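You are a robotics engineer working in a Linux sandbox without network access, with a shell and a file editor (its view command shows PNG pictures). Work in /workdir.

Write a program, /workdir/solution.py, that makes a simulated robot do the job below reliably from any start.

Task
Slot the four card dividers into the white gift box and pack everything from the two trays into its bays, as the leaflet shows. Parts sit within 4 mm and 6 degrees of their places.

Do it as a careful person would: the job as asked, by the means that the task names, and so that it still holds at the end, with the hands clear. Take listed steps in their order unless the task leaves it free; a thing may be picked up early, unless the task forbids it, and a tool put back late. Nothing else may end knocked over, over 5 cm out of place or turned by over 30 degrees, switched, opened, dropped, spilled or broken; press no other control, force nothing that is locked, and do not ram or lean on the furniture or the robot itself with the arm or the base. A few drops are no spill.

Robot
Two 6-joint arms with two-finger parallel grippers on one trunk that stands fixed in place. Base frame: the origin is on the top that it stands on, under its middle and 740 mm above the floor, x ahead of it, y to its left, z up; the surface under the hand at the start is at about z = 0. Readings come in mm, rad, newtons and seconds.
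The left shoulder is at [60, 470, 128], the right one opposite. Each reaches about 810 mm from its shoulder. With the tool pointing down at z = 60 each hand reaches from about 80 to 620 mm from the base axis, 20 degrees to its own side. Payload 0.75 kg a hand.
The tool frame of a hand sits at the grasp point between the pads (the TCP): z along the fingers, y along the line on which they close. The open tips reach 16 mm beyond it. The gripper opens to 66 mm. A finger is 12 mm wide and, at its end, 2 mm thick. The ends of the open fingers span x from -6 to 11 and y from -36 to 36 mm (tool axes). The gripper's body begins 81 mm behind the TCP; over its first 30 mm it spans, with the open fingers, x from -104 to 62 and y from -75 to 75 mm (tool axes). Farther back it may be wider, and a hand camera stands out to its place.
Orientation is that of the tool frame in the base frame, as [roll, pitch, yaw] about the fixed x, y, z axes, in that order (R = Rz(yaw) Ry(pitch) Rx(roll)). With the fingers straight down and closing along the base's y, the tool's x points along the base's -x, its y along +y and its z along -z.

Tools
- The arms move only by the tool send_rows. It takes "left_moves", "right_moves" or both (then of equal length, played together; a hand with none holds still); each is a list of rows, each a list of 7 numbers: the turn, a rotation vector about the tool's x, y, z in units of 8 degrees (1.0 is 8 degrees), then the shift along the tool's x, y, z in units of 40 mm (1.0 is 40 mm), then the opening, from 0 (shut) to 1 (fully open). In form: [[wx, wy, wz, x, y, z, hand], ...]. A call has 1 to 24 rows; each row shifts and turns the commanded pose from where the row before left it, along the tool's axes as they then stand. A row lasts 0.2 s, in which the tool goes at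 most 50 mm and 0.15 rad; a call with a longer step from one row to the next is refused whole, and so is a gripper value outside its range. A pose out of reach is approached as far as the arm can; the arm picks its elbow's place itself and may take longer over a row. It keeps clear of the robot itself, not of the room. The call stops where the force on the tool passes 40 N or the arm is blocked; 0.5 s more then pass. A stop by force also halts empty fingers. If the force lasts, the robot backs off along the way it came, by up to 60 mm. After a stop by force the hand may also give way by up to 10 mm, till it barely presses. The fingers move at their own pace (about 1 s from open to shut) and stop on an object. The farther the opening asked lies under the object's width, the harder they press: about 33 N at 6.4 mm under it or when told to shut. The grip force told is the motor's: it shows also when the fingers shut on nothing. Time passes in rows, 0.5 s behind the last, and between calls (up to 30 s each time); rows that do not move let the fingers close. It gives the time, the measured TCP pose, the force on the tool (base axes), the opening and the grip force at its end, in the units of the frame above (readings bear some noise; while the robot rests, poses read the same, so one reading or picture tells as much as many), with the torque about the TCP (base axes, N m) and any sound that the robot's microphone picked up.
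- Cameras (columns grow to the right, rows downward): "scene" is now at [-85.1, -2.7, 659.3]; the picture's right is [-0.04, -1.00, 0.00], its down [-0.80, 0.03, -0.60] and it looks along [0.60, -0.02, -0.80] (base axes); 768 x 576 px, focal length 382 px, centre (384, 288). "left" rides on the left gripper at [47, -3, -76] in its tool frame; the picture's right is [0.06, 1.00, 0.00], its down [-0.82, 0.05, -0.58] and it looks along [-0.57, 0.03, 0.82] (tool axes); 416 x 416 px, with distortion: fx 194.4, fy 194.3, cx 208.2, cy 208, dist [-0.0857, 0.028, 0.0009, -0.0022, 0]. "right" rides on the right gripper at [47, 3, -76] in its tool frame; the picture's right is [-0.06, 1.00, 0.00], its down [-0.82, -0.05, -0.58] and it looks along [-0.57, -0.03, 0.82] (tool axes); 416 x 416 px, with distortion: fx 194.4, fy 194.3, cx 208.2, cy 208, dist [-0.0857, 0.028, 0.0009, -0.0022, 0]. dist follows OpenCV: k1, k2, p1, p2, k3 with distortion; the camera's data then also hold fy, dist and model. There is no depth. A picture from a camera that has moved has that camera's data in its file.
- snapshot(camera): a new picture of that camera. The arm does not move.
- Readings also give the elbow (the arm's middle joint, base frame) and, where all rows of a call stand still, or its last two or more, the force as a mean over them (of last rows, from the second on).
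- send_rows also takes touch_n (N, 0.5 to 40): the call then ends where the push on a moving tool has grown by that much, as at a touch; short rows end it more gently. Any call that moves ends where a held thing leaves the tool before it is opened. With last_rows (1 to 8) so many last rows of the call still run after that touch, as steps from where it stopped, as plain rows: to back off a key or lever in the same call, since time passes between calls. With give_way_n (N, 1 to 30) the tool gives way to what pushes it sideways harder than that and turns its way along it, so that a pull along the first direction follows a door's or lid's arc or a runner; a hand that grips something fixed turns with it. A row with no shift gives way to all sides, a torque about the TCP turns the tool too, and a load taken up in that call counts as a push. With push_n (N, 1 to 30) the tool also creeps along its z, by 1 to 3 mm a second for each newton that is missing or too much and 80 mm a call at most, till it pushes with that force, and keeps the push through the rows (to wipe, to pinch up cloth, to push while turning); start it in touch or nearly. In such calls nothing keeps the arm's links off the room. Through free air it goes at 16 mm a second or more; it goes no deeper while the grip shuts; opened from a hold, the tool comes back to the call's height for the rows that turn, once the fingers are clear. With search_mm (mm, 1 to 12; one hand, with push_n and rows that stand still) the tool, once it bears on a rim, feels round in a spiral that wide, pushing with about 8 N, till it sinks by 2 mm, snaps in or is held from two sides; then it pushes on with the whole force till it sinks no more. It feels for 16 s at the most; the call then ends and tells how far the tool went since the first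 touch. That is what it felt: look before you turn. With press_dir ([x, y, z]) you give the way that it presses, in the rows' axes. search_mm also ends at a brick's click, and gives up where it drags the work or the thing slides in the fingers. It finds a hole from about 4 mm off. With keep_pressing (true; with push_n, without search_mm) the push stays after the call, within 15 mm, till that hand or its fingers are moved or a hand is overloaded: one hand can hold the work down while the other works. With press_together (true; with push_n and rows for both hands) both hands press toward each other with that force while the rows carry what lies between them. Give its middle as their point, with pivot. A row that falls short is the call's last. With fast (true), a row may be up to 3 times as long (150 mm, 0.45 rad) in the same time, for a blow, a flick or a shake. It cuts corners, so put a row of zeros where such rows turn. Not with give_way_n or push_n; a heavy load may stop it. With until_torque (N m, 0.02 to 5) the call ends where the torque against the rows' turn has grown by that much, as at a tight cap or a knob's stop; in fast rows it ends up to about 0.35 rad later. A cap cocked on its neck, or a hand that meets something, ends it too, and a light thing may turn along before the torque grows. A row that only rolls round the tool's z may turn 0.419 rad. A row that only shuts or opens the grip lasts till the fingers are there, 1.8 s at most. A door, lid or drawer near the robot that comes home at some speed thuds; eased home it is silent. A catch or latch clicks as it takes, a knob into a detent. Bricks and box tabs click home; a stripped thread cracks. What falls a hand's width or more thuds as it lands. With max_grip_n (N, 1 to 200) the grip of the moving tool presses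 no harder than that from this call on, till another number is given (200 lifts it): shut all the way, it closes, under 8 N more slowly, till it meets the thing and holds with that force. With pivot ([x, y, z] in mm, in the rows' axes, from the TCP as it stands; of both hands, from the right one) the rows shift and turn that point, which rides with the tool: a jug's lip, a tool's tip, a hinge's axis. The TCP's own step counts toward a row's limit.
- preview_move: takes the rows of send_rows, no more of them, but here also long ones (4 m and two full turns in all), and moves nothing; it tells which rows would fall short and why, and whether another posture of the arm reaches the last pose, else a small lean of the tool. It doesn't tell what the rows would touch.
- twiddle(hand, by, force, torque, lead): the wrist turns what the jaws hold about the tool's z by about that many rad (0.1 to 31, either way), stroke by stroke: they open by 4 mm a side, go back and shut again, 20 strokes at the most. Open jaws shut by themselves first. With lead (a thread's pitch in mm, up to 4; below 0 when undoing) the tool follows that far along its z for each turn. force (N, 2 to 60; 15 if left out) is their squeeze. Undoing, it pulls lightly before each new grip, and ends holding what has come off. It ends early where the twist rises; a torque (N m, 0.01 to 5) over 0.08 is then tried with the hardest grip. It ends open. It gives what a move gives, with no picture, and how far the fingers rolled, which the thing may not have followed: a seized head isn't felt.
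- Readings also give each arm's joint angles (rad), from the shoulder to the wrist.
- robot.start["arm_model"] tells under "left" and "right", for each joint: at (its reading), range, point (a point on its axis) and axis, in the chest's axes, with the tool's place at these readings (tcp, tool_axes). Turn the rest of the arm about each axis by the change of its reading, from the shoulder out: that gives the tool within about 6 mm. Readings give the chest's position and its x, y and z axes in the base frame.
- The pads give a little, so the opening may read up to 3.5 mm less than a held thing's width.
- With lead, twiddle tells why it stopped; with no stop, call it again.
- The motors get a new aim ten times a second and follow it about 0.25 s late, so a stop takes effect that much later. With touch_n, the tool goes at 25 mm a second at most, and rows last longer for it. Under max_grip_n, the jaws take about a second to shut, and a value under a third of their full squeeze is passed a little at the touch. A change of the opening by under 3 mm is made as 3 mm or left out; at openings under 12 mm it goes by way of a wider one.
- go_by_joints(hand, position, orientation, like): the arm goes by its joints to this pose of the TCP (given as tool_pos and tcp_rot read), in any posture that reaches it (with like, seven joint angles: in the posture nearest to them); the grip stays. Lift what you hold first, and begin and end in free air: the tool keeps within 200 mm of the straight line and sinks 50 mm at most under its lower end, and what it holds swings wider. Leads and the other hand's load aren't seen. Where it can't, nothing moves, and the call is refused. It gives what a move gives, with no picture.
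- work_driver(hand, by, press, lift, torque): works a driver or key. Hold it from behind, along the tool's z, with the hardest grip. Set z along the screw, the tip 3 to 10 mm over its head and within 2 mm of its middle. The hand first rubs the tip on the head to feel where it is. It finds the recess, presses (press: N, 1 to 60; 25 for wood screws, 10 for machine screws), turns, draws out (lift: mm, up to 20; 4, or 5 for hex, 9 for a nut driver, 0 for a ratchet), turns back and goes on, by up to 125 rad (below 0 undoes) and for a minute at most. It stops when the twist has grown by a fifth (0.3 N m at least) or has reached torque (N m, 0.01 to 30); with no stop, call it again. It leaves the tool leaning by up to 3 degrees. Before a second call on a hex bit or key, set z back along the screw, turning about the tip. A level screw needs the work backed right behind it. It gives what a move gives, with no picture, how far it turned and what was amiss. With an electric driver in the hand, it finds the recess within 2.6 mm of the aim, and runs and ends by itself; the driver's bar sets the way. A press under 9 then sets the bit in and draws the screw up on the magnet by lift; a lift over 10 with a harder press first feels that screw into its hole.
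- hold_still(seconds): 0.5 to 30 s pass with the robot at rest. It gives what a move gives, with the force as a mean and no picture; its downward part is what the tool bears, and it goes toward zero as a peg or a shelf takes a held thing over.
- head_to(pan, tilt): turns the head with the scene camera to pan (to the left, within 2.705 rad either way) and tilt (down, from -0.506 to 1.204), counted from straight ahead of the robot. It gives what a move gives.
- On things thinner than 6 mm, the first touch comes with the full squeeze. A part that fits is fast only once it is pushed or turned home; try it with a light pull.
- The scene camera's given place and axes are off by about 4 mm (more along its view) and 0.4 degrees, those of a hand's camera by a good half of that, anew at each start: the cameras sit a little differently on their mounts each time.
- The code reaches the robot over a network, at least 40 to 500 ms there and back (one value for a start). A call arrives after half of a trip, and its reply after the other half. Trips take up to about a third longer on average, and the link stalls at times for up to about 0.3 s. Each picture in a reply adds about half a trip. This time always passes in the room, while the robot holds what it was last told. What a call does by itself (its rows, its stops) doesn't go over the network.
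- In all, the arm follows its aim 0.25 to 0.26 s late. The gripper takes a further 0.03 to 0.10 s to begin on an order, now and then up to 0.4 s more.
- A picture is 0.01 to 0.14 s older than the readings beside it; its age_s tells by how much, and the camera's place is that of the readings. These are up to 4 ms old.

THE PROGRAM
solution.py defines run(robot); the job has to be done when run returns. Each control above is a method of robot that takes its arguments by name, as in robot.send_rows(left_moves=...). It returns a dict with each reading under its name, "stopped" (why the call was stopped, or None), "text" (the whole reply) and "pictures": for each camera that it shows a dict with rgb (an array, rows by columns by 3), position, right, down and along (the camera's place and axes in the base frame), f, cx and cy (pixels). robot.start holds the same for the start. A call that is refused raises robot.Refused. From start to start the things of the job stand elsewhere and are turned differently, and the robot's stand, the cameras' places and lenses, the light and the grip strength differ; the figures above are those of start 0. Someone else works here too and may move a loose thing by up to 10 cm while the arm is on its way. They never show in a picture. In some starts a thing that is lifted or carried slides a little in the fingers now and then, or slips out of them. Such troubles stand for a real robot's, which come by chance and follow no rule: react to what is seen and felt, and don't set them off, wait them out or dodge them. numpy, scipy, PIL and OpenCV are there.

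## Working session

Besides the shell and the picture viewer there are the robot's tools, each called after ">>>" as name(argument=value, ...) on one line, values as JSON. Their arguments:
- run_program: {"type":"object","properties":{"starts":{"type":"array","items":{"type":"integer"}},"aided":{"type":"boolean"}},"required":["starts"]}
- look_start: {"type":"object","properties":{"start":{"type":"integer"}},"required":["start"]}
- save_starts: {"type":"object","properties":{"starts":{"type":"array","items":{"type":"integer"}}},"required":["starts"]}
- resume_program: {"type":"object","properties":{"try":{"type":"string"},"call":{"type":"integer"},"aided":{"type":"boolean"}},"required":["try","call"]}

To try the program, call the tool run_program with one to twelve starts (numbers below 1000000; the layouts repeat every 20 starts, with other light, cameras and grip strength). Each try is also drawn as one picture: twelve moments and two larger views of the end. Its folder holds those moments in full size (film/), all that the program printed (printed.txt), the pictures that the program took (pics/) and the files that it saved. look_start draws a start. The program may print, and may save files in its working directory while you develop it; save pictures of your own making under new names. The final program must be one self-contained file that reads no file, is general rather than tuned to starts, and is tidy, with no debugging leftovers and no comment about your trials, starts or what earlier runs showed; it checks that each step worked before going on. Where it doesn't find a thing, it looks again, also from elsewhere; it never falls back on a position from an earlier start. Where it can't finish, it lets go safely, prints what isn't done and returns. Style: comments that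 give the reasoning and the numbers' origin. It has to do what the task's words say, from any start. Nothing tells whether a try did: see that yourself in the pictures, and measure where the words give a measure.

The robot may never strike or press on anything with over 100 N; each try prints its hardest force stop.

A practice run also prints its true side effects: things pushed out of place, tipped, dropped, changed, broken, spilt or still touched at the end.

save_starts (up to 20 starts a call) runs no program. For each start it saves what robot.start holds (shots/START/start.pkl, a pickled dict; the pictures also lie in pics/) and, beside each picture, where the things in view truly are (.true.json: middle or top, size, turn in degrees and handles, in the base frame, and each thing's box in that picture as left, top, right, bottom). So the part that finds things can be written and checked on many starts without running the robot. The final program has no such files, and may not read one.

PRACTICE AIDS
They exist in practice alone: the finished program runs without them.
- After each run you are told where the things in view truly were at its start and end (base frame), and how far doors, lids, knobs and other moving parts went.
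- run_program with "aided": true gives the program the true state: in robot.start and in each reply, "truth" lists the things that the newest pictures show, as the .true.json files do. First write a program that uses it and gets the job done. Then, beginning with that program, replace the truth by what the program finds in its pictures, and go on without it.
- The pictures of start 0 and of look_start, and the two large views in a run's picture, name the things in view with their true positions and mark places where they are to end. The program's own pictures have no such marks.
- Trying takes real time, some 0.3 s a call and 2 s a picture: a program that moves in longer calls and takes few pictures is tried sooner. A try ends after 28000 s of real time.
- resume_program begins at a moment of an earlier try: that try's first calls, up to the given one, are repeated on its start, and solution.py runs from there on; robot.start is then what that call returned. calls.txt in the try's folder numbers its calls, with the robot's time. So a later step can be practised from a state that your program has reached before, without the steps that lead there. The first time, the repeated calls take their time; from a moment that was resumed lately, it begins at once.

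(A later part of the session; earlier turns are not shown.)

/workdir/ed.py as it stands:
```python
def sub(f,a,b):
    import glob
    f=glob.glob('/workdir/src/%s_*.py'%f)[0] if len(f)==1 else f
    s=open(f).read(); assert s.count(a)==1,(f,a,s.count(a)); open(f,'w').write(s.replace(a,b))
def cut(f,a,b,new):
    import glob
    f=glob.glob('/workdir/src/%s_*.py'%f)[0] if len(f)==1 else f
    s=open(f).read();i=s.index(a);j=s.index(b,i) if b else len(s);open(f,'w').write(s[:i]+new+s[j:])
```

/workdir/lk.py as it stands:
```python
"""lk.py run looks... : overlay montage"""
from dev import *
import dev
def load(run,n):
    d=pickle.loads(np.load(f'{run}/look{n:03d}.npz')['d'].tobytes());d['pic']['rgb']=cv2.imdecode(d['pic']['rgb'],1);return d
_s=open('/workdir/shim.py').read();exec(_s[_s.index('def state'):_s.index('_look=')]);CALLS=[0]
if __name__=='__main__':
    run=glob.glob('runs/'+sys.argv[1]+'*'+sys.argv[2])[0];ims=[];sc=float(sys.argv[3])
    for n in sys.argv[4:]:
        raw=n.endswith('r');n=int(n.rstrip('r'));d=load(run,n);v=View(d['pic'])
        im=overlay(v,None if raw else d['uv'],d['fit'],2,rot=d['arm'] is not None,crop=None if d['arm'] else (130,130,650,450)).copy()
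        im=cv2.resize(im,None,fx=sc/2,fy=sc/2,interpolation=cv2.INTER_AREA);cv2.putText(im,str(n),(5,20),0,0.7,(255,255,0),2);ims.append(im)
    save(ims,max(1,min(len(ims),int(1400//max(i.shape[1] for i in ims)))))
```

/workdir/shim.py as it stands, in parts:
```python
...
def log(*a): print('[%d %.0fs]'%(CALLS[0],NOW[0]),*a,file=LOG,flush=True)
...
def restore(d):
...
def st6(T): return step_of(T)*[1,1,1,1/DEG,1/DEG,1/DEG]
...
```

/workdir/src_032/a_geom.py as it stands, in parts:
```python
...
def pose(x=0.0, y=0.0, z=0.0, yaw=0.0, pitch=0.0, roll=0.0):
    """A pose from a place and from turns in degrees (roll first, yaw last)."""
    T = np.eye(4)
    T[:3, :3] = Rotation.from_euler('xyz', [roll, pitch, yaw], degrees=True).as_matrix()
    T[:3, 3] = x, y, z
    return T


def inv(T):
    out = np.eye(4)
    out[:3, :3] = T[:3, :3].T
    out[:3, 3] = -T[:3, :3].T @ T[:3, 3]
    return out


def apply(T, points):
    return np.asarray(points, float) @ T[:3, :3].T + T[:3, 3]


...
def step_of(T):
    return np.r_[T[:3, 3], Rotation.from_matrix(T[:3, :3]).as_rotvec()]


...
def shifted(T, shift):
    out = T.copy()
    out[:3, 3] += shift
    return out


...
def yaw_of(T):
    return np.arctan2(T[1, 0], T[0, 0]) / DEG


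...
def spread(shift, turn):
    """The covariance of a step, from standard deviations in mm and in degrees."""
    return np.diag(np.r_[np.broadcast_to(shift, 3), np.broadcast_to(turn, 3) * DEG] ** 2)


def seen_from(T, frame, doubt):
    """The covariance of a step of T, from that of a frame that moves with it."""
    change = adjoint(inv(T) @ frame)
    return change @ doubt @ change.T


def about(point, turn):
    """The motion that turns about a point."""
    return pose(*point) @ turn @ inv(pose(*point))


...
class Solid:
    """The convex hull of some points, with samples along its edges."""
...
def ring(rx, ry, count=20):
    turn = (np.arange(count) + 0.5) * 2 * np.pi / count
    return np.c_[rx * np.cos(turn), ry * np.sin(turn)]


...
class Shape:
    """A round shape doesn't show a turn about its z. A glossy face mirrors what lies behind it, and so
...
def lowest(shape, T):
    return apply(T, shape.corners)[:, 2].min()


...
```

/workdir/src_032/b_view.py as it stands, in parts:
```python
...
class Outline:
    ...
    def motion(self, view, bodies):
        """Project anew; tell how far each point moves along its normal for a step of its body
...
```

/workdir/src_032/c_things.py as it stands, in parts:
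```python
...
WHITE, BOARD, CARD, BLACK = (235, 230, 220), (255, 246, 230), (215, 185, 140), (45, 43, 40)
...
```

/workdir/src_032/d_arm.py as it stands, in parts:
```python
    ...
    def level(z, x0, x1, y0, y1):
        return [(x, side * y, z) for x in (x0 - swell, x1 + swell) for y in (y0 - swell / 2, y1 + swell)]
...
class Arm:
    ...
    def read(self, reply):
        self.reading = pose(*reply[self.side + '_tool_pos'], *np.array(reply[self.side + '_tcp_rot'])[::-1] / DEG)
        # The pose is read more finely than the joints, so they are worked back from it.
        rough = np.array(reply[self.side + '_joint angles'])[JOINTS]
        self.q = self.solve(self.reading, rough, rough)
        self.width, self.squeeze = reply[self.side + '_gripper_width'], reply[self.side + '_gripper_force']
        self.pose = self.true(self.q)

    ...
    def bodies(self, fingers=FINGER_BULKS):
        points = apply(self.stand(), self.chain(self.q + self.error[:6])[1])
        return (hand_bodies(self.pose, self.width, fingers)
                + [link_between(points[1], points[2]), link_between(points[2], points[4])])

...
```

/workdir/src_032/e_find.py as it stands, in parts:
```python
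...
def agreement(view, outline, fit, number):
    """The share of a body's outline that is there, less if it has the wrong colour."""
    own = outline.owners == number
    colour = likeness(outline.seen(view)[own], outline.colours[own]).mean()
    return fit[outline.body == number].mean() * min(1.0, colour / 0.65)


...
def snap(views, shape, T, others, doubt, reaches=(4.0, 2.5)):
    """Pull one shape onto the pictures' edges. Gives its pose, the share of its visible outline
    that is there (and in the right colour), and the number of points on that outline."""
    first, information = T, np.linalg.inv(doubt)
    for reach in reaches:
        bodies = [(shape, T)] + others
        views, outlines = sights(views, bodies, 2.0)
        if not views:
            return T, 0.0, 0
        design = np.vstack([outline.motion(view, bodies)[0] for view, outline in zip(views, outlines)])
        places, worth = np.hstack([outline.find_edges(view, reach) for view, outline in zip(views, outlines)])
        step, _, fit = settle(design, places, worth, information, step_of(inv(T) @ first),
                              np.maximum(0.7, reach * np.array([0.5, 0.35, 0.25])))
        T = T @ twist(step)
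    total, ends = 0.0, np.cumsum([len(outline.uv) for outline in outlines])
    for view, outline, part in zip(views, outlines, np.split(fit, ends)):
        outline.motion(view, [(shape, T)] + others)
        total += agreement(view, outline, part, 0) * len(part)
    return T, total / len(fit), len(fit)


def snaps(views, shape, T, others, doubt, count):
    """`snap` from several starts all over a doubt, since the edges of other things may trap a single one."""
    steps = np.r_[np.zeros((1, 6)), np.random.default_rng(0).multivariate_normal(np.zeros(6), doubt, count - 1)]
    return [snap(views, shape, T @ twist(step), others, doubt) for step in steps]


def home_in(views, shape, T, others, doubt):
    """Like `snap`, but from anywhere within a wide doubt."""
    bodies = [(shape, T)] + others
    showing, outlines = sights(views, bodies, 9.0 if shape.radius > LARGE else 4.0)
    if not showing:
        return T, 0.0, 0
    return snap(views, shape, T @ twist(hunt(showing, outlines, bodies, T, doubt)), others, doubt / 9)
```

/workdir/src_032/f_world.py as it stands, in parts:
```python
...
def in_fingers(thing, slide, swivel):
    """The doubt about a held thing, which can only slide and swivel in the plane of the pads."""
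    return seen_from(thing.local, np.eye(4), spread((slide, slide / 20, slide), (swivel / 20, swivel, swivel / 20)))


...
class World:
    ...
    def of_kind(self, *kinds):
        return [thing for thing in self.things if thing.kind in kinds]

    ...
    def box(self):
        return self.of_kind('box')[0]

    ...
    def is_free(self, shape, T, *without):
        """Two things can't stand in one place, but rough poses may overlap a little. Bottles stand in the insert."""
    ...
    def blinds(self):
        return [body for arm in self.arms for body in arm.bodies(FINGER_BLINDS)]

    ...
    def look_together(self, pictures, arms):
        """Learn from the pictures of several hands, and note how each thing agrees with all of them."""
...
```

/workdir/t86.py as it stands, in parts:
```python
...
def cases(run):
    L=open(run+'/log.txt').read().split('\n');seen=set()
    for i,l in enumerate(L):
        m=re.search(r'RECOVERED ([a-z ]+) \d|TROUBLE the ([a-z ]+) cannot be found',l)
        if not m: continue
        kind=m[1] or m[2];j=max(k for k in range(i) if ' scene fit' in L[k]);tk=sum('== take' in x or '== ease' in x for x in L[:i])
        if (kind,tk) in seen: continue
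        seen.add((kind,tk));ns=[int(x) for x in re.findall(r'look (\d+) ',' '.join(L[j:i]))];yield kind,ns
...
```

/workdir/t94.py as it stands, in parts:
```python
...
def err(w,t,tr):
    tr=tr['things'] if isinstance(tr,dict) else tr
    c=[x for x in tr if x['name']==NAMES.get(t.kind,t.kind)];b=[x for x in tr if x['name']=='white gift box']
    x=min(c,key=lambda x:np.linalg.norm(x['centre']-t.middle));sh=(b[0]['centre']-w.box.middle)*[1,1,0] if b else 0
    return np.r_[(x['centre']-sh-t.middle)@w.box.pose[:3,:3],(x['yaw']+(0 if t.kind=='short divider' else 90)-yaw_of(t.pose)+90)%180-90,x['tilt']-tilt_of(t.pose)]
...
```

```bash
cd /workdir && export OMP_NUM_THREADS=1 OPENBLAS_NUM_THREADS=1 && grep -n -B8 -A34 "look 83 " runs/032_start51/log.txt | cut -c1-170; rm -f v/a.png && python3 lk.py 032 51 1.6 83 84
```

```text
164-[223 384s] look 80 left fit 0.79 innov 0.6 0.15 
165-[223 384s]  follow short 0.96/148 on 0.80 TRUE [109.5 340.   21.2] yaw -87 tilt 0 est [112.1 341.   20.8]
166-[229 392s] look 81 left fit 0.79 innov 0.3 0.08 
167-[229 392s]  follow short 0.96/237 on 0.79 TRUE [109.4 340.   21.3] yaw -87 tilt 0 est [111.9 340.6  20.8]
168-[233 398s] look 82 left fit 0.75 innov 0.3 0.01 
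169-[233 398s]  follow short 0.90/242 on 0.75 TRUE [109.4 340.   21.3] yaw -87 tilt 0 est [112.  340.5  20.8]
170-[234 400s] gripped 1.7 32.2 [ 0.1 -0.4  1.  -0.2  0.4 -0.2]
171-[236 404s] release [0. 0. 0. 0. 0. 0.] bottom 4.1 at [ 0.  81.3  4. ]
172:[240 414s] look 83 right fit 0.65 innov 0.6 0.15 
173-[240 414s] look 84 left fit 0.68 innov 0.9 0.17 
174-[240 414s]  follow short 0.44/475 on 0.73 TRUE [ -2.7  81.2 114.7] yaw 15 tilt 1 est [ -1.7  81.3 121.6]
175-[240 414s] inspect z 102.0 off [-1.1 -0.1  1.7 -0.7 -1.3 -0.3] miss 2.0 slid 4.6 inhand [ 0.5 -3.2 -1.8]
176-[240 414s] release [0. 0. 0. 0. 0. 0.] bottom 4.0 at [ 0.  81.3  4. ]
177-[250 430s] look 85 right fit 0.70 innov 0.2 0.04 
178-[250 430s] look 86 left fit 0.73 innov 0.6 0.12 
179-[250 430s]  follow short 0.54/480 on 0.76 TRUE [-0.7 82.2 78.7] yaw 15 tilt 2 est [-0.2 81.7 84.3]
180-[250 430s] inspect z 65.1 off [ 0.4  0.3  1.2  0.1 -1.   0.2] miss 0.6 slid 2.2 inhand [ 0.8 -2.5 -2.7]
181-[254 435s] look 87 right fit 0.70 innov 0.1 0.02 
182-[254 435s] look 88 left fit 0.71 innov 0.4 0.07 
183-[254 435s]  follow short 0.53/489 on 0.75 TRUE [-1.6 81.1 69.7] yaw 15 tilt 3 est [-0.3 81.  74.9]
184-[254 435s] inspect z 57.1 off [-0.2 -0.4 -0.2  0.1 -0.1 -0.2] miss 0.9 slid 0.7 inhand [ 0.9 -2.  -2.9]
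185-[258 447s] look 89 right fit 0.72 innov 0.2 0.01 
186-[258 447s] look 90 left fit 0.71 innov 0.7 0.15 
187-[258 447s]  follow short 0.56/294 on 0.74 TRUE [-0.6 83.1 64.7] yaw 1 tilt 3 est [ 0.8 82.7 68.9]
188-[258 447s] inspect z 50.4 off [0.8 1.3 0.4 0.1 0.3 0.4] miss 2.0 slid 0.9 inhand [ 0.7 -1.4 -2.7]
189-[262 452s] look 91 right fit 0.73 innov 0.1 0.04 
190-[262 452s] look 92 left fit 0.65 innov 0.2 0.04 
191-[262 452s]  follow short 0.53/502 on 0.75 TRUE [-1.4 82.1 57.7] yaw 0 tilt 3 est [ 0.6 82.2 62.1]
192-[262 452s] inspect z 44.1 off [ 0.8  0.8 -0.1 -0.  -0.1 -0.2] miss 1.1 slid 0.3 inhand [ 0.6 -1.2 -2.7]
193-[267 459s] look 93 right fit 0.72 innov 0.1 0.02 
194-[267 459s] look 94 left fit 0.68 innov 0.2 0.03 
195-[267 459s]  follow short 0.54/499 on 0.75 TRUE [-1.  82.1 57.7] yaw 0 tilt 3 est [ 0.7 81.7 61.9]
196-[267 459s] inspect z 44.0 off [ 0.8  0.3 -0.2  0.  -0.1  0. ] miss 0.8 slid 0.3 inhand [ 0.6 -1.3 -2.8]
197-[274 470s] look 95 right fit 0.69 innov 0.1 0.03 
198-[274 470s] look 96 left fit 0.64 innov 0.2 0.08 
199-[274 470s]  follow short 0.51/508 on 0.71 TRUE [-0.7 81.1 46.7] yaw 0 tilt 3 est [ 0.5 81.  50.7]
200-[274 470s] inspect z 32.5 off [ 0.6 -0.4  0.1 -0.   0.1 -0.3] miss 0.9 slid 0.3 inhand [ 0.5 -1.1 -2.7]
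201-[285 487s] look 97 right fit 0.75 innov 0.2 0.04 
202-[285 487s] look 98 left fit 0.60 innov 0.1 0.16 box:0.10
203-[285 487s]  follow short 0.60/248 on 0.66 TRUE [-1.4 81.  21.7] yaw 0 tilt 0 est [-0.3 79.5 24. ]
204-[285 487s] inspect z 5.9 off [-0.3 -1.8  0.1 -0.   0.  -0. ] miss 1.9 slid 0.4 inhand [ 0.5 -0.7 -2.7]
205-[287 490s]  opened TRUE [-1.4 81.  21.7] yaw 0 tilt 0 est [ 0.1 79.7 23.9]
206-[292 496s] look 99 right fit 0.78 innov 0.0 0.03 
```

View /workdir/v/a.png

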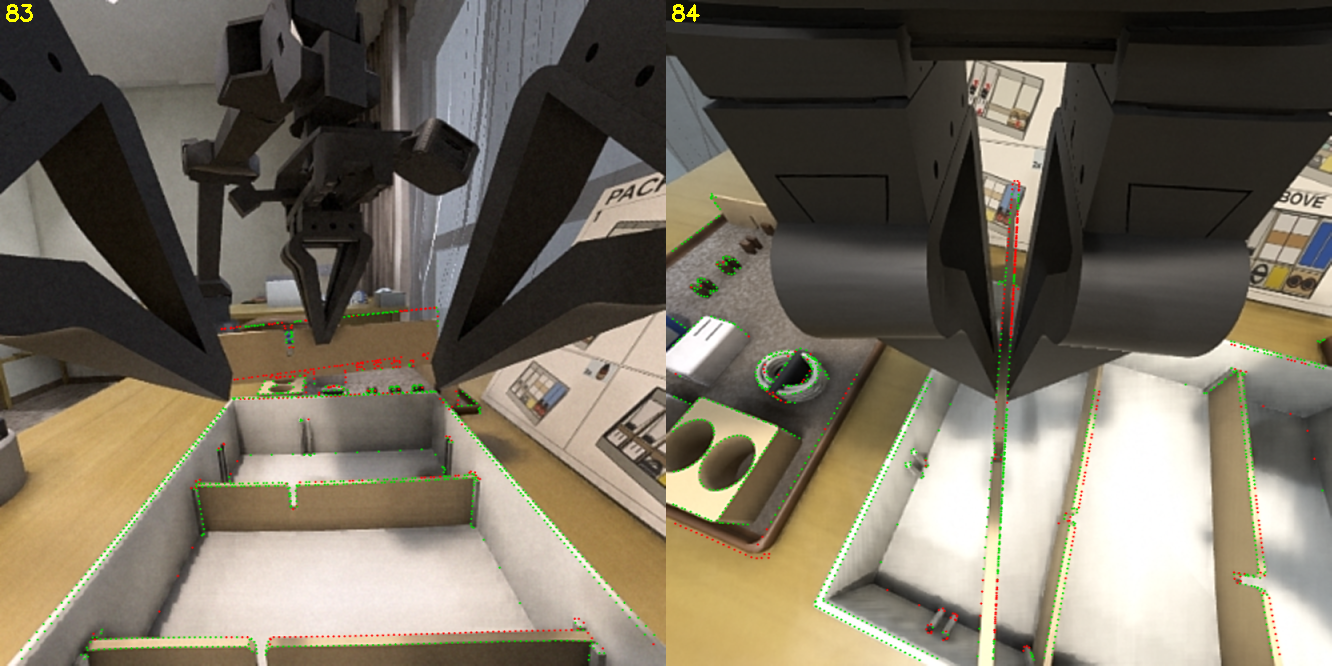

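```bash
cd /workdir && export OMP_NUM_THREADS=1 OPENBLAS_NUM_THREADS=1 && cat > e1.py <<'EOF'
from ed import *
sub('e','''    total, ends = 0.0, np.cumsum([len(outline.uv) for outline in outlines])
    for view, outline, part in zip(views, outlines, np.split(fit, ends)):
        outline.motion(view, [(shape, T)] + others)
        total += agreement(view, outline, part, 0) * len(part)
    return T, total / len(fit), len(fit)
''','''    matches, counts = [], [len(outline.uv) for outline in outlines]
    for view, outline, part in zip(views, outlines, np.split(fit, np.cumsum(counts))):
        outline.motion(view, [(shape, T)] + others)
        matches.append(agreement(view, outline, part, 0))
    # A close view has many more points than a far one, but must not outvote it.
    return T, np.average(matches, weights=np.minimum(counts, 150)), len(fit)
''')
sub('f','''    """The doubt about a held thing, which can only slide and swivel in the plane of the pads."""
    return seen_from(thing.local, np.eye(4), spread((slide, slide / 20, slide), (swivel / 20, swivel, swivel / 20)))''',
'''    """The doubt about a held thing, which slides and swivels in the plane of the pads, and may sit a little askew."""
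    return seen_from(thing.local, np.eye(4), spread((slide, slide / 20, slide), (swivel / 20, swivel, swivel / 4)))''')
EOF
python3 e1.py; time python3 t94.py 0 1 2 3 4 6 42 44 45 47 51 54 55 58 63 64 65 66 67 69 70 71 73
```

```text
0 027_start20 149 tube 0.30 0.13/35 0.40/109 [-2.   1.2  7.   0.5 -1. ] -> 0.67 [-1.8  0.2  0.8 -1.2  2.1]
1 027_start20 194 tube 0.31 0.33/131 [-1.6  0.3  0.4 -1.2 -1. ] -> 0.65 [-2.8  1.8  2.5  1.9 -0.2]
2 027_start22 128 tube 0.08 0.12/86 0.06/150 [ -3.5  -0.7 -18.   -0.8  35.8] -> 0.46 [-5.8 -1.  -8.1 -0.6 11.7]
3 027_start22 132 tube 0.31 0.28/66 0.36/125 [-4.4 -1.1 -8.4 -0.7 12. ] -> 0.60 [-0.2  0.1  1.5  0.9 -1.8]
4 027_start25 144 tube 0.18 0.29/32 0.17/110 [-0.5 -0.1  2.9  0.3 -8.3] -> 0.45 [-0.3  0.3  1.6  0.1 -1.9]
6 027_start26 104 long  0.63 0.83/210 0.55/527 [-0.5  1.1 -7.3 -0.3 -1.7] 
42 027_start26 466 bottl 0.27 0.23/130 0.33/128 [ -0.5  -0.7 -10.3  -0.2  -0.3] -> 0.56 [-0.2 -0.5 -0.7  2.7 -0.4]
44 027_start27 83 short 0.36 0.30/187 0.27/384 [-0.3  0.4 -7.   0.3 -0.9] 
45 027_start27 85 short 0.31 0.19/189 0.33/383 [ 0.4  0.7 -6.1  0.4  0.8] 
47 027_start27 89 short 0.46 0.36/213 0.49/380 [-0.2 -0.1 -3.7 -0.   0.1] 
51 030_start31 96 long  0.62 0.47/191 0.70/555 [-0.3 -5.1 -0.6  0.1 -0. ] 
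54 030_start33 148 tube 0.21 0.40/81 0.17/148 [ 0.  -1.  -0.7 -1.2  2.6] -> 0.45 [ 0.2  0.   4.6 -1.1 -6.8]
55 030_start33 152 tube 0.37 0.32/83 0.51/139 [-1.5  0.   4.7 -1.   6.6] 
58 030_start33 298 tea 0.20 0.40/24 0.26/129 [-0.8  1.  -1.7  0.2 -0.6] -> 0.50 [-0.7  1.3  0.3 -0.1  0.1]
63 032_start42 47 short 0.49 0.34/224 0.59/393 [-0.4  0.1 -4.  -0.   0.6] 
64 032_start42 186 charg 0.36 0.48/50 0.39/95 [-0.3 -0.7 -3.3  0.5  5.4] -> 0.79 [ 0.3 -0.7  0.1  0.1 -0.3]
65 032_start49 104 long  0.15 0.12/181 0.16/511 [-0.1 -0.7 -0.7  2.6  1.9] -> 0.70 [ 1.   5.2 -0.9  0.3 -0.4]
66 032_start49 108 long  0.57 0.18/175 0.69/520 [-2.2 -7.9 -6.3 -0.3  0.8] 
67 032_start49 110 long  0.52 0.17/182 0.63/514 [-2.  -7.8 -6.8 -0.5  1.8] -> 0.62 [-1.7 -6.2 -0.2 -0.4  0.5]
69 032_start49 114 long  0.50 0.16/238 0.64/510 [-0.  -9.3 -6.3 -0.4  5.7] 
70 032_start51 83 short 0.44 0.38/199 0.46/398 [-1.  -0.1 -6.9  0.8 -0.3] 
71 032_start51 85 short 0.54 0.43/208 0.58/405 [-0.5  0.5 -5.6  0.3  1.1] 
73 032_start51 89 short 0.56 0.50/215 0.56/401 [-1.4  0.4 -4.1  1.   2.5] 
real	0m45.463s
user	0m42.092s
sys	0m1.544s
```

```bash
cd /workdir && export OMP_NUM_THREADS=1 OPENBLAS_NUM_THREADS=1 && cat > t95.py <<'EOF'
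from t94 import *
np.set_printoptions(precision=1)
C=pickle.load(open('t93.pkl','rb'))
for i in map(int,sys.argv[1:]):
    run,looks=C[i]
    ds=[load(run,n) for n in looks];w=restore(ds[0]['before']);side={a.side:a for a in w.arms};arms=[side[d['arm']] for d in ds];pics=[d['pic'] for d in ds]
    t=[t for t in w.things if t.holder in w.arms][0];ep=err(w,t,ds[-1]['truth'])
    views=w.look_together(pics,arms);e0=err(w,t,ds[-1]['truth']);others=w.bodies(t)+w.blinds();L0=t.local;T0=t.pose
    def per(T): return ' '.join('%.2f/%d'%snap([v],t.shape,T,others,spread(0.01,0.01),[2.5])[1:] for v in views)
    def E(T):
        t.local=L0@inv(T0)@T;e=err(w,t,ds[-1]['truth']);t.local=L0;return e
    print(i,t.kind,'prior',ep,'now',e0,'%.2f'%snap(views,t.shape,T0,others,spread(0.3,0.2),[2.5])[1],per(T0))
    X=shifted(T0,w.box.pose[:3,:3]@e0[:3]);X=about(apply(X,t.shape.middle),pose(yaw=e0[3]))@X
    T,m,n=max(snaps(views,t.shape,X,others,in_fingers(t,0.7,3)+spread(0.5,0.3),15),key=lambda f:f[1]);print('    truth %.2f'%m,per(T),E(T))
    d=in_fingers(t,5,6);T,m,n=home_in(views,t.shape,T0,others,d);print('    home  %.2f'%m,per(T),E(T))
    for T,m,n in sorted(snaps(views,t.shape,T0,others,d,30),key=lambda f:-f[1])[:2]: print('    snaps %.2f'%m,per(T),E(T))
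EOF
time python3 t95.py 44 45 51 63 65 66 69 70 71
```

```text
44 short divider prior [-0.5  0.3 -5.4  0.5  0.8] now [-0.3  0.4 -7.   0.3 -0.9] 0.29 0.29/187 0.28/384
    truth 0.43 0.34/188 0.41/388 [-1.1  0.3 -1.9  0.2 -0.7]
    home  0.25 0.25/202 0.24/263 [ 1.1  0.9 -2.6  2.3 -9.3]
    snaps 0.41 0.36/181 0.41/391 [-0.7  0.3 -3.4  0.2 -1.9]
    snaps 0.38 0.38/185 0.38/413 [-1.  -0.6 -3.  -1.3 -1.8]
45 short divider prior [ 0.4  0.6 -6.2  0.3  0.8] now [ 0.4  0.7 -6.1  0.4  0.8] 0.26 0.18/189 0.33/383
    truth 0.49 0.46/205 0.42/388 [ 0.   0.5  0.   0.1 -0.2]
    home  0.23 0.14/225 0.33/264 [  6.8  -0.2   6.    1.9 -10.9]
    snaps 0.43 0.47/201 0.43/381 [ 0.3  0.6 -0.2  0.3  0. ]
    snaps 0.38 0.48/200 0.27/397 [ 0.2 -0.3 -0.1 -1.3  0.8]
51 long divider prior [-0.4 -3.6 -0.7  0.3 -0.1] now [-0.3 -5.1 -0.6  0.1 -0. ] 0.58 0.44/191 0.70/555
    truth 0.63 0.61/201 0.68/554 [ 0.6 -0.5 -1.1  0.1  0.5]
    home  0.59 0.48/186 0.70/548 [-0.6 -6.1 -1.2  0.1  0.3]
    snaps 0.60 0.47/193 0.70/549 [-0.5 -6.  -1.3  0.1  0.6]
    snaps 0.59 0.48/189 0.70/547 [-0.5 -6.1 -1.3  0.1  0.4]
63 short divider prior [-0.4  0.1 -4.9 -0.2  0.6] now [-0.4  0.1 -4.  -0.   0.6] 0.46 0.24/224 0.56/393
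    truth 0.46 0.35/228 0.58/169 [-0.2  0.3 -1.5  0.1 -0.4]
    home  0.32 0.36/233 0.27/324 [ 0.7 -0.7  1.7 -1.4 -0.3]
    snaps 0.48 0.35/230 0.53/390 [-0.9  0.3  2.1  0.1  0.7]
    snaps 0.48 0.36/227 0.60/389 [-0.1  0.2 -1.5  0.2 -0.2]
65 long divider prior [-0.4 -0.8 -0.6  2.6  1.9] now [-0.1 -0.7 -0.7  2.6  1.9] 0.14 0.10/181 0.12/511
    truth 0.73 0.71/180 0.76/532 [ 0.1  0.3 -0.6  0.3 -0.3]
    home  0.35 0.52/166 0.15/192 [ 0.4  5.9 -0.5  4.8 -2.9]
    snaps 0.66 0.65/187 0.69/177 [ 0.5  0.6 -0.7  0.3 -0.3]
    snaps 0.64 0.52/212 0.77/523 [ 1.3  7.8 -0.9  0.3 -0.3]
66 long divider prior [-1.  -4.1 -6.  -0.3  0.8] now [-2.2 -7.9 -6.3 -0.3  0.8] 0.43 0.17/175 0.69/520
    truth 0.71 0.72/202 0.68/499 [-0.2  0.9 -0.3 -0.3 -0.4]
    home  0.58 0.53/183 0.65/510 [-2.4 -8.9 -0.6 -0.3  0.2]
    snaps 0.58 0.68/199 0.62/171 [-0.1  0.9 -0.5 -0.4  0.1]
    snaps 0.57 0.57/160 0.64/503 [ -3.9 -16.3  -0.2  -0.3  -0.2]
69 long divider prior [-0.1 -9.3 -6.3 -0.4  5.6] now [-0.  -9.3 -6.3 -0.4  5.7] 0.40 0.15/238 0.63/510
    truth 0.64 0.65/251 0.73/486 [ 0.1 -0.2 -0.1 -0.5 -0.2]
    home  0.46 0.24/240 0.69/167 [ 0.1 -4.6 -6.8 -0.4  3.3]
    snaps 0.70 0.67/252 0.73/486 [ 0.  -0.3 -0.2 -0.5 -0.2]
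    snaps 0.69 0.66/249 0.73/486 [ 0.  -0.3 -0.2 -0.5 -0.2]
70 short divider prior [-0.8 -0.7 -4.6  0.6  0.7] now [-1.  -0.1 -6.9  0.8 -0.3] 0.42 0.37/199 0.44/398
    truth 0.48 0.47/199 0.48/403 [-0.8 -0.4 -0.5  0.4  0.3]
    home  0.29 0.31/201 0.27/202 [ -2.    0.6 -10.5   4.6  -3.5]
    snaps 0.43 0.39/204 0.48/173 [-1.6 -0.5 -5.8  0.8 -3.6]
    snaps 0.41 0.37/201 0.45/400 [-0.7 -0.1 -7.2  0.7 -0.8]
71 short divider prior [-0.4  0.5 -6.8  0.5  1.8] now [-0.5  0.5 -5.6  0.3  1.1] 0.50 0.36/208 0.55/405
    truth 0.62 0.65/211 0.57/171 [ 0.   0.3 -0.6  0.1 -0.3]
    home  0.63 0.67/217 0.58/167 [-0.3  0.3 -0.5  0.1 -0.5]
    snaps 0.63 0.66/212 0.57/172 [-0.2  0.3 -0.6  0.  -0.3]
    snaps 0.61 0.66/214 0.55/399 [-0.1  0.3 -0.6  0.  -0.3]
real	0m26.813s
user	0m24.865s
sys	0m1.232s
```

```bash
cd /workdir && export OMP_NUM_THREADS=1 OPENBLAS_NUM_THREADS=1 && cat > t96.py <<'EOF'
from t94 import *
import re
out=[];cases=[]
for f in sorted(glob.glob('runs/032_start*/log.txt')):
    L=open(f).read().split('\n')
    for i,l in enumerate(L):
        if '] inspect' in l and 'TRUE' in L[i-1] and '] look' in L[i-3] and 'CHASED' not in L[i-4] and L[i-3].split()[0]==l.split()[0]:
            cases.append((f[:-8],[int(L[k].split()[3]) for k in (i-3,i-2)]))
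rng=np.random.default_rng(1);cases=[cases[i] for i in rng.permutation(len(cases))[:500]]
C=pickle.load(open('t93.pkl','rb'));cases=[C[i] for i in [0,2,3,4,5,42,43,44,45,46,47,48,49,50,51,52,53,54,55,56,57,58,63,64,65,66,67,68,69,70,71,72,73,74,75,76]]+cases
k=int(sys.argv[1])
for n,(run,looks) in list(enumerate(cases))[k::2]:
    ds=[load(run,n) for n in looks];w=restore(ds[0]['before']);side={a.side:a for a in w.arms};arms=[side[d['arm']] for d in ds];pics=[d['pic'] for d in ds]
    t=[t for t in w.things if t.holder in w.arms][0]
    views=w.look_together(pics,arms);e0=err(w,t,ds[-1]['truth']);others=w.bodies(t)+w.blinds();L0=t.local;T0=t.pose
    def E(T):
        t.local=L0@inv(T0)@T;e=err(w,t,ds[-1]['truth']);t.local=L0;return e
    _,b,shown=snap(views,t.shape,T0,others,spread(0.3,0.2),[2.5]);fits=[]
    if b<0.6:
        d=in_fingers(t,5,6);fits=[home_in(views,t.shape,T0,others,d)]+snaps(views,t.shape,T0,others,d,30)
        fits=[(m,p,E(T),lowest(t.shape,T)>w.level(t.shape,T)-2.5 and w.is_free(t.shape,T,t),(lambda s:s@np.linalg.inv(d)@s)(step_of(inv(T0)@T))) for T,m,p in sorted(fits,key=lambda f:-f[1])[:5]]
    out.append((n,run,looks,t.kind,b,shown,e0,fits))
pickle.dump(out,open('t96_%d.pkl'%k,'wb'))
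EOF
(timeout 570 python3 t96.py 0 & timeout 570 python3 t96.py 1; wait); ls -la t96_*
```

```text
-rw-r--r-- 1 agent agent 140831 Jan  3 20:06 t96_0.pkl
-rw-r--r-- 1 agent agent 144139 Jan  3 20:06 t96_1.pkl
```

```bash
cd /workdir && cat > t97.py <<'EOF'
import pickle,numpy as np
np.set_printoptions(precision=1,suppress=True)
R=sorted(pickle.load(open('t96_0.pkl','rb'))+pickle.load(open('t96_1.pkl','rb')),key=lambda r:r[0])
def size(k,e): return np.linalg.norm(np.r_[e[:3],0 if k=='bottle' else e[3],e[4]*(0.3 if k=='tube' else 1)])
rows=[]
for n,run,looks,k,b,shown,e0,fits in R:
    f=[x for x in fits if x[3] and x[1]>max(25,0.6*min(shown,300)) and x[0]>0.4]
    if f: rows.append((f[0][0]-b,n,run[5:],looks[0],k,b,e0,f[0][2],size(k,e0),size(k,f[0][2]),f[0][4]))
for th in (0.02,0.05,0.08,0.11,0.14,0.18):
    a=[r for r in rows if r[0]>th]
    print(th,'hard: fixed',sum(r[1]<36 and r[9]<r[8]-1.5 for r in a),'worse',sum(r[1]<36 and r[9]>r[8]+1.5 for r in a),' normal: acc',sum(r[1]>=36 for r in a),'fixed',sum(r[1]>=36 and r[9]<r[8]-1.5 for r in a),'worse',sum(r[1]>=36 and r[9]>r[8]+1.5 for r in a))
for r in sorted(rows,key=lambda r:-r[0]):
    if r[0]>0.07 and (r[1]>=36 or r[9]>r[8]-1.5): print('%.2f'%r[0],r[1],r[2][4:],r[3],r[4][:6],'%.2f'%r[5],r[6],r[7],'%.1f %.1f'%r[8:10],'%.0f'%r[10])
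EOF
python3 t97.py | head -60
```

```text
0.02 hard: fixed 21 worse 5  normal: acc 175 fixed 6 worse 38
0.05 hard: fixed 19 worse 5  normal: acc 63 fixed 4 worse 25
0.08 hard: fixed 19 worse 4  normal: acc 22 fixed 4 worse 12
0.11 hard: fixed 18 worse 4  normal: acc 10 fixed 2 worse 6
0.14 hard: fixed 15 worse 3  normal: acc 5 fixed 2 worse 3
0.18 hard: fixed 11 worse 3  normal: acc 1 fixed 0 worse 1
0.29 4 start25 150 tube 0.17 [-1.3 -0.2  4.  -0.8 -8.3] [-0.5  0.3  9.7  0.3 -7.7] 5.0 10.0 4
0.23 20 start33 156 tube 0.35 [-2.  -0.2  5.  -0.2  6.7] [-4.6 -0.1  8.8 -0.1  5.4] 5.7 10.1 1
0.22 21 start33 298 tea 0.29 [-0.8  1.  -1.7  0.2 -0.6] [-0.8  1.3  0.7 -0.1  0.2] 2.2 1.7 0
0.21 17 start33 148 tube 0.27 [ 0.  -1.  -0.7 -1.2  2.6] [-0.  -0.1  5.  -1.2 -7.2] 1.9 5.6 16
0.20 336 start45 152 tube 0.35 [-0.4 -0.9  0.8 -1.  -0.9] [-6.  -1.7  8.3  0.9 -1.7] 1.6 10.4 8
0.15 138 start51 95 short  0.49 [-1.2  0.1 -3.9  0.2  2.7] [-0.9  0.  -1.  -0.   0.2] 4.9 1.4 1
0.15 396 start41 144 tube 0.38 [-1.6  0.1  1.   0.2  0.4] [-3.9  0.5  5.4 -0.5 -1.6] 1.9 6.7 12
0.15 25 start49 108 long d 0.43 [-2.2 -7.9 -6.3 -0.3  0.8] [-2.4 -8.9 -0.6 -0.3  0.2] 10.3 9.2 2
0.15 438 start51 89 short  0.52 [-1.4  0.4 -4.1  1.   2.5] [-1.2  0.1 -0.9  0.9 -0.3] 5.2 1.8 4
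0.14 320 start46 154 tube 0.44 [-0.5  1.1  0.2 -0.2 -0.2] [-2.8  1.2  5.2 -0.4 -0.4] 1.2 6.1 3
0.13 19 start33 154 tube 0.37 [-2.2 -0.6  5.3 -1.1  6.6] [-3.3 -0.7  7.9 -1.   5.7] 6.2 8.8 1
0.13 211 start42 184 charge 0.52 [-0.3 -0.9 -1.2  0.2  1.4] [-0.4 -1.   0.4 -0.3 -0.7] 2.1 1.4 1
0.12 460 start51 137 tube 0.42 [-0.7  0.4  0.8  1.6  0. ] [-1.   0.9  1.2  0.5  0.8] 2.0 1.9 17
0.12 201 start47 140 tube 0.41 [-0.4 -0.5  1.1  1.  -0.1] [-5.1 -1.7  7.6  0.8 -0.6] 1.6 9.3 4
0.11 223 start40 155 tube 0.44 [-1.1 -0.4  1.2  1.7  1.6] [-7.8 -0.7  3.5  0.2  1.8] 2.4 8.6 5
0.11 150 start44 154 tube 0.45 [-0.6 -0.9  0.9 -0.8  0.4] [-2.9 -0.9  2.9 -1.2  0.8] 1.6 4.4 1
0.11 415 start44 95 short  0.54 [ 0.1 -0.1 -0.6 -0.1 -0.4] [ 0.4 -0.  -0.5 -0.3 -0.8] 0.8 1.1 0
0.11 70 start51 135 tube 0.38 [-0.7  0.3  0.9  1.4 -0. ] [-5.  -0.7  9.   1.5 -1.4] 1.8 10.5 9
0.10 123 start45 142 tube 0.36 [-1.3 -1.3  0.4 -1.9 -0. ] [-1.7  0.2  1.2  1.7 -0. ] 2.7 2.7 6
0.10 235 start45 146 tube 0.37 [-1.3 -0.2  0.5 -1.2 -0.2] [-7.8 -0.7  7.8  0.5 -0.5] 1.9 11.0 6
0.10 181 start41 275 cable 0.36 [ 0.8  0.3 -1.1  5.5 -0. ] [ 0.4 -0.2 -0.4  0.7 -0.2] 5.6 1.0 12
0.09 233 start44 152 tube 0.47 [-0.3 -0.9  0.7 -0.4  0.2] [-3.4 -0.5  7.1 -0.1 -2.3] 1.2 7.9 6
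0.09 147 start47 136 tube 0.47 [-1.  -0.7  1.   1.   0. ] [-3.8 -1.5  5.6  0.8 -0.2] 1.8 7.0 2
0.09 264 start41 267 cable 0.39 [ 0.3  0.2 -0.9  6.   0.1] [ 0.4  0.  -1.1  0.8 -0.2] 6.1 1.4 15
0.09 12 start27 93 short  0.33 [-0.  -0.2 -4.3 -0.5  0.8] [-0.9 -0.4  3.7 -0.3 -0.8] 4.4 4.0 8
0.09 385 start47 201 insert 0.46 [ 0.5 -0.1 -0.3  0.6  0.6] [ 2.1 -0.1 -0.3  0.8 -2.9] 1.1 3.6 1
0.08 160 start51 74 short  0.60 [-0.7 -0.5 -0.7  0.8 -0.3] [-0.1 -0.5 -0.7  0.5 -0.4] 1.4 1.1 1
0.08 71 start50 110 tube 0.43 [-0.3  0.5  0.4 -0.1  0.2] [-0.7  0.8  1.8  0.9  0.3] 0.7 2.3 1
0.08 112 start43 363 batter 0.51 [-0.6  0.3 -0.4 -0.5 -1.6] [-1.2  0.5  1.3 -0.7 -0.7] 1.8 2.1 1
0.08 40 start51 28 short  0.44 [-1.1 -0.5 -0.7  0.4 -0.3] [-1.3 -0.5 -1.3  0.2 -1.1] 1.5 2.2 0
0.08 148 start46 410 bottle 0.47 [ 1.1  0.1 -0.9  0.4  0.9] [ 1.5  0.  -0.7  1.2 -0.2] 1.7 1.6 0
0.08 18 start33 152 tube 0.44 [-1.5  0.   4.7 -1.   6.6] [-3.4 -0.  10.3 -0.9  4.1] 5.4 11.0 3
0.08 334 start42 149 tube 0.42 [-1.   0.3 -0.4  1.7  0.3] [-8.1 -0.2  1.8 -0.  -0.9] 2.1 8.3 7
0.07 120 start40 45 short  0.42 [ 1.7 -0.7  0.3 -0.5  0.7] [ 1.  -0.5  2.4 -0.2 -0.4] 2.0 2.7 1
0.07 207 start40 140 tube 0.38 [-0.9 -1.2  0.9  0.2  0. ] [-7.8 -1.3  3.7 -1.5 -2.4] 1.8 8.8 10
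0.07 532 start42 102 long d 0.54 [-0.4  0.1 -1.   1.4  0.4] [-0.3 -0.5  0.   0.8 -0.1] 1.8 1.0 2
0.07 354 start51 131 tube 0.47 [-0.5  0.5  0.2  0.8  0.5] [-0.8 -0.9  0.1 -2.4  1.2] 1.1 2.7 5
0.07 266 start51 32 short  0.51 [-0.2  0.1 -0.7  0.1  0.6] [-0.1  0.1 -0.3 -0.1  0.3] 0.9 0.5 0
0.07 432 start40 272 cable 0.42 [-0.3  0.3 -1.3  0.5  0.3] [-0.1 -0.1  0.7  2.9 -0.4] 1.5 3.0 2
0.07 172 start47 168 charge 0.58 [-0.7 -0.7 -1.   0.5 -0.1] [-1.4 -1.4  1.3  2.  -2.1] 1.5 3.7 8
```

```bash
cd /workdir && export OMP_NUM_THREADS=1 OPENBLAS_NUM_THREADS=1 && cat zm.py; rm -f v/a.png && python3 lk.py 032 45 1.6 152 153 146 147
```

```text
"""zm.py cols size run:look[:x,y,z[:half]] ... : crops around a base point"""
from lk import *
ims=[];S=int(sys.argv[2])
for a in sys.argv[3:]:
    a=a.split(':');run=glob.glob('runs/%s_start%s'%tuple(a[0].split('s')))[0];d=load(run,int(a[1]));w=restore(d['after']);arm=next((x for x in w.arms if x.side==d['arm']),None);v=w.view(d['pic'],arm);im=v.rgb
    if len(a)>2:
        c=v.project(np.array(eval(a[2]),float)).astype(int);h=int(a[3]) if len(a)>3 else 70;c=np.clip(c,h,np.array(im.shape[1::-1])-h);im=im[c[1]-h:c[1]+h,c[0]-h:c[0]+h]
    im=cv2.resize(im[::-1,::-1] if arm else im,(S,S*im.shape[0]//im.shape[1]),interpolation=cv2.INTER_CUBIC);cv2.putText(im,':'.join(a[:2]),(5,16),0,0.5,(255,255,0),1);ims.append(im)
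save(ims,int(sys.argv[1]))
```

View /workdir/v/a.png

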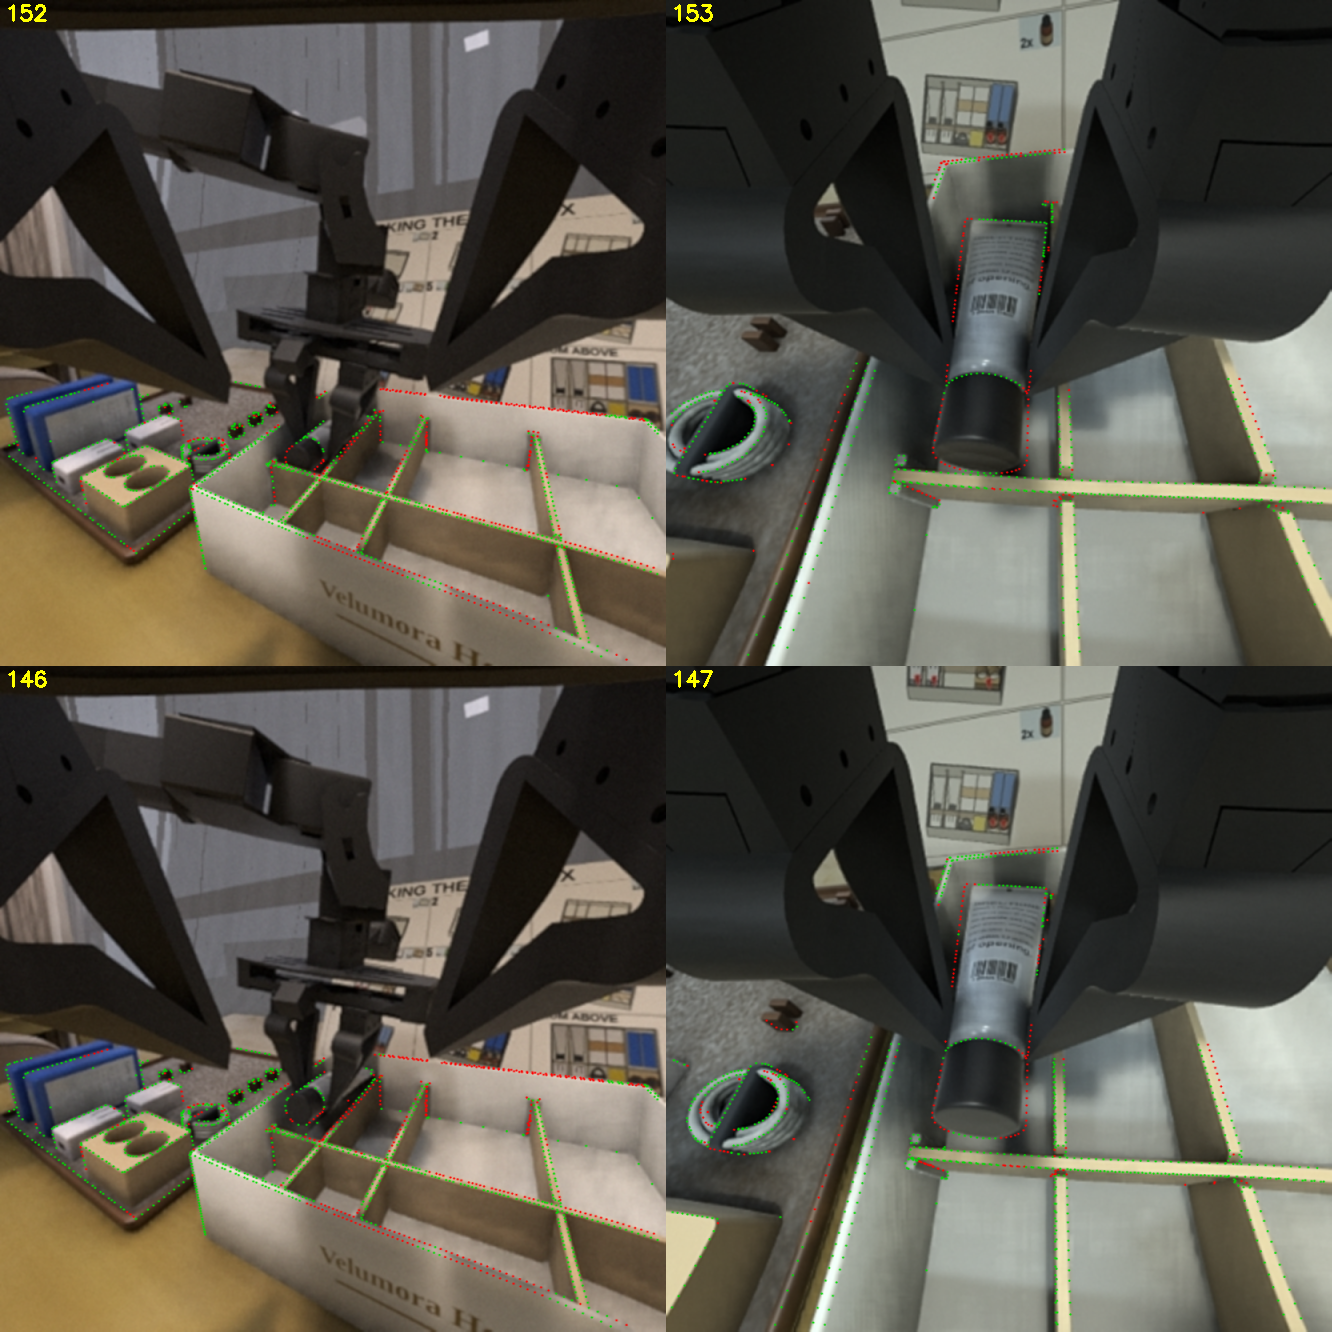

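```bash
cd /workdir && export OMP_NUM_THREADS=1 OPENBLAS_NUM_THREADS=1 && cat > t98.py <<'EOF'
from t94 import *
import re
cases=[]
for f in sorted(glob.glob('runs/032_start*/log.txt')):
    L=open(f).read().split('\n');per={0:[],1:[],2:[]}
    for i,l in enumerate(L):
        if ' follow tube' in l and 'TRUE' in l and 'CHASED' not in ''.join(L[i-3:i]):
            ks=[k for k in (i-2,i-1) if '] look' in L[k] and L[k].split()[0]==l.split()[0]]
            typ=0 if 'inspect' in L[i+1] and len(ks)==2 else 1 if 'PLACED' in L[i+1] and len(ks)==2 else 2 if len(ks)==1 and 'inspect' not in L[i+1] else None
            if typ is not None: per[typ].append((typ,f[:-8],[int(L[k].split()[3]) for k in ks]))
    cases+=per[0][::4][:3]+per[1][:2]+per[2][1:3]
D=[]
for typ,run,looks in cases:
    ds=[load(run,n) for n in looks];w=restore(ds[-1]['after']);side={a.side:a for a in w.arms};arms=[side[d['arm']] for d in ds]
    t=min(w.of_kind('tube'),key=lambda t:np.linalg.norm((t.middle-apply(arms[-1].pose,(-23,0,16)))[:2]))
    views=[w.view(d['pic'],a) for d,a in zip(ds,arms)];e=err(w,t,ds[-1]['truth']);T=t.pose
    if typ<2:
        T=shifted(T,w.box.pose[:3,:3]@e[:3]+t.middle-apply(T,(0,0,14.05)))
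        if typ==1: T=pose(T[0,3],T[1,3],4,yaw_of(T))
    others=[b for b in w.bodies(t)+w.blinds() if np.linalg.norm(apply(b[1],b[0].middle)-t.middle)<b[0].radius+70]
    D.append((typ,views,T,others))
def shape(p):
    x0,rc,lc,rs,ls,rn,x1,wc,za,pit=p;A=pose(0,0,za,pitch=pit)
    profiles=[(x0,rc-0.7),(x0+0.7,rc),(x0+lc-1.2,rc),(x0+lc,min(rn,rc))],[(x0+lc,rn),(x0+lc+ls,rs)]
    cap,sh=([(x,u,v) for x,r in pr for u,v in ring(r,r)] for pr in profiles)
    return Shape([Solid(apply(A,cap),BLACK),Solid(apply(A,sh+list(itertools.product([x1],(-wc,wc),(-0.2,0.2)))),WHITE)])
def score(p,full=False):
    S=shape(p);out=[[],[],[]];st=[[],[],[]]
    for typ,views,T,others in D:
        d=[spread(0.35,(1,1,0.7)),spread((0.35,0.35,0.05),(0.1,0.1,0.7)),spread((1,1,0.05),(0.1,0.1,0.7))][typ]
        X,m,n=snap(views,S,T,others,d,(3,2));out[typ].append(m);st[typ].append(st6(inv(T)@X))
    if full: print([np.mean(o).round(3) for o in out],[np.mean(s,0) for s in st],flush=True)
    return np.mean([np.mean(o) for o in out])
if __name__=='__main__':
  from multiprocessing import Pool
  p=np.array([-55.2,12,19.5,12.25,2.3,10.5,56.2,19.5,10.39,4.7]);t0=time.time();best=score(p,True);print(len(D),time.time()-t0)
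  with Pool(2) as P:
    for step in (0.7,0.5,0.5,0.3,0.3,0.2):
        for k in [1,3,7,0,2,6,8,9,5,4]:
            c=[p+s*step*np.eye(10)[k] for s in (-1,1)]
            if k==0: c=[q-(q[0]-p[0])*np.eye(10)[2] for q in c]
            r=P.map(score,c)
            if max(r)>best: best=max(r);p=c[int(np.argmax(r))]
        print(step,p,'%.3f'%best,flush=True)
  score(p,True)
EOF
timeout 570 python3 t98.py
```

```text
[np.float64(0.446), np.float64(0.65), np.float64(0.911)] [array([ 0.49, -0.12, -0.05,  0.08,  0.24, -0.2 ]), array([-0.14,  0.22, -0.  , -0.  , -0.05, -0.04]), array([ 0.04, -0.  ,  0.  ,  0.  , -0.01,  0.01])]
68 1.0397825241088867
0.7 [-54.5   12.    18.8   12.25   2.3   11.2   56.9   19.5   10.39   4.7 ] 0.700
0.5 [-54.5   12.    18.8   12.25   2.8   11.2   56.9   20.    10.39   4.7 ] 0.703
0.5 [-54.5   12.    18.8   12.25   2.8   11.2   57.4   20.     9.89   4.7 ] 0.707
0.3 [-54.5   11.7   18.8   12.25   2.8   11.2   57.7   20.    10.19   5.  ] 0.710
0.3 [-54.5   11.7   18.8   12.25   2.8   11.2   58.    20.    10.19   5.  ] 0.710
0.2 [-54.5   11.7   18.8   12.05   2.8   11.2   57.8   20.    10.19   5.  ] 0.712
[np.float64(0.518), np.float64(0.715), np.float64(0.903)] [array([ 0.08, -0.19, -0.25,  0.12, -0.01, -0.3 ]), array([-0.59,  0.21, -0.01, -0.  , -0.05, -0.05]), array([-0.61, -0.01,  0.01,  0.  ,  0.05, -0.03])]
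```

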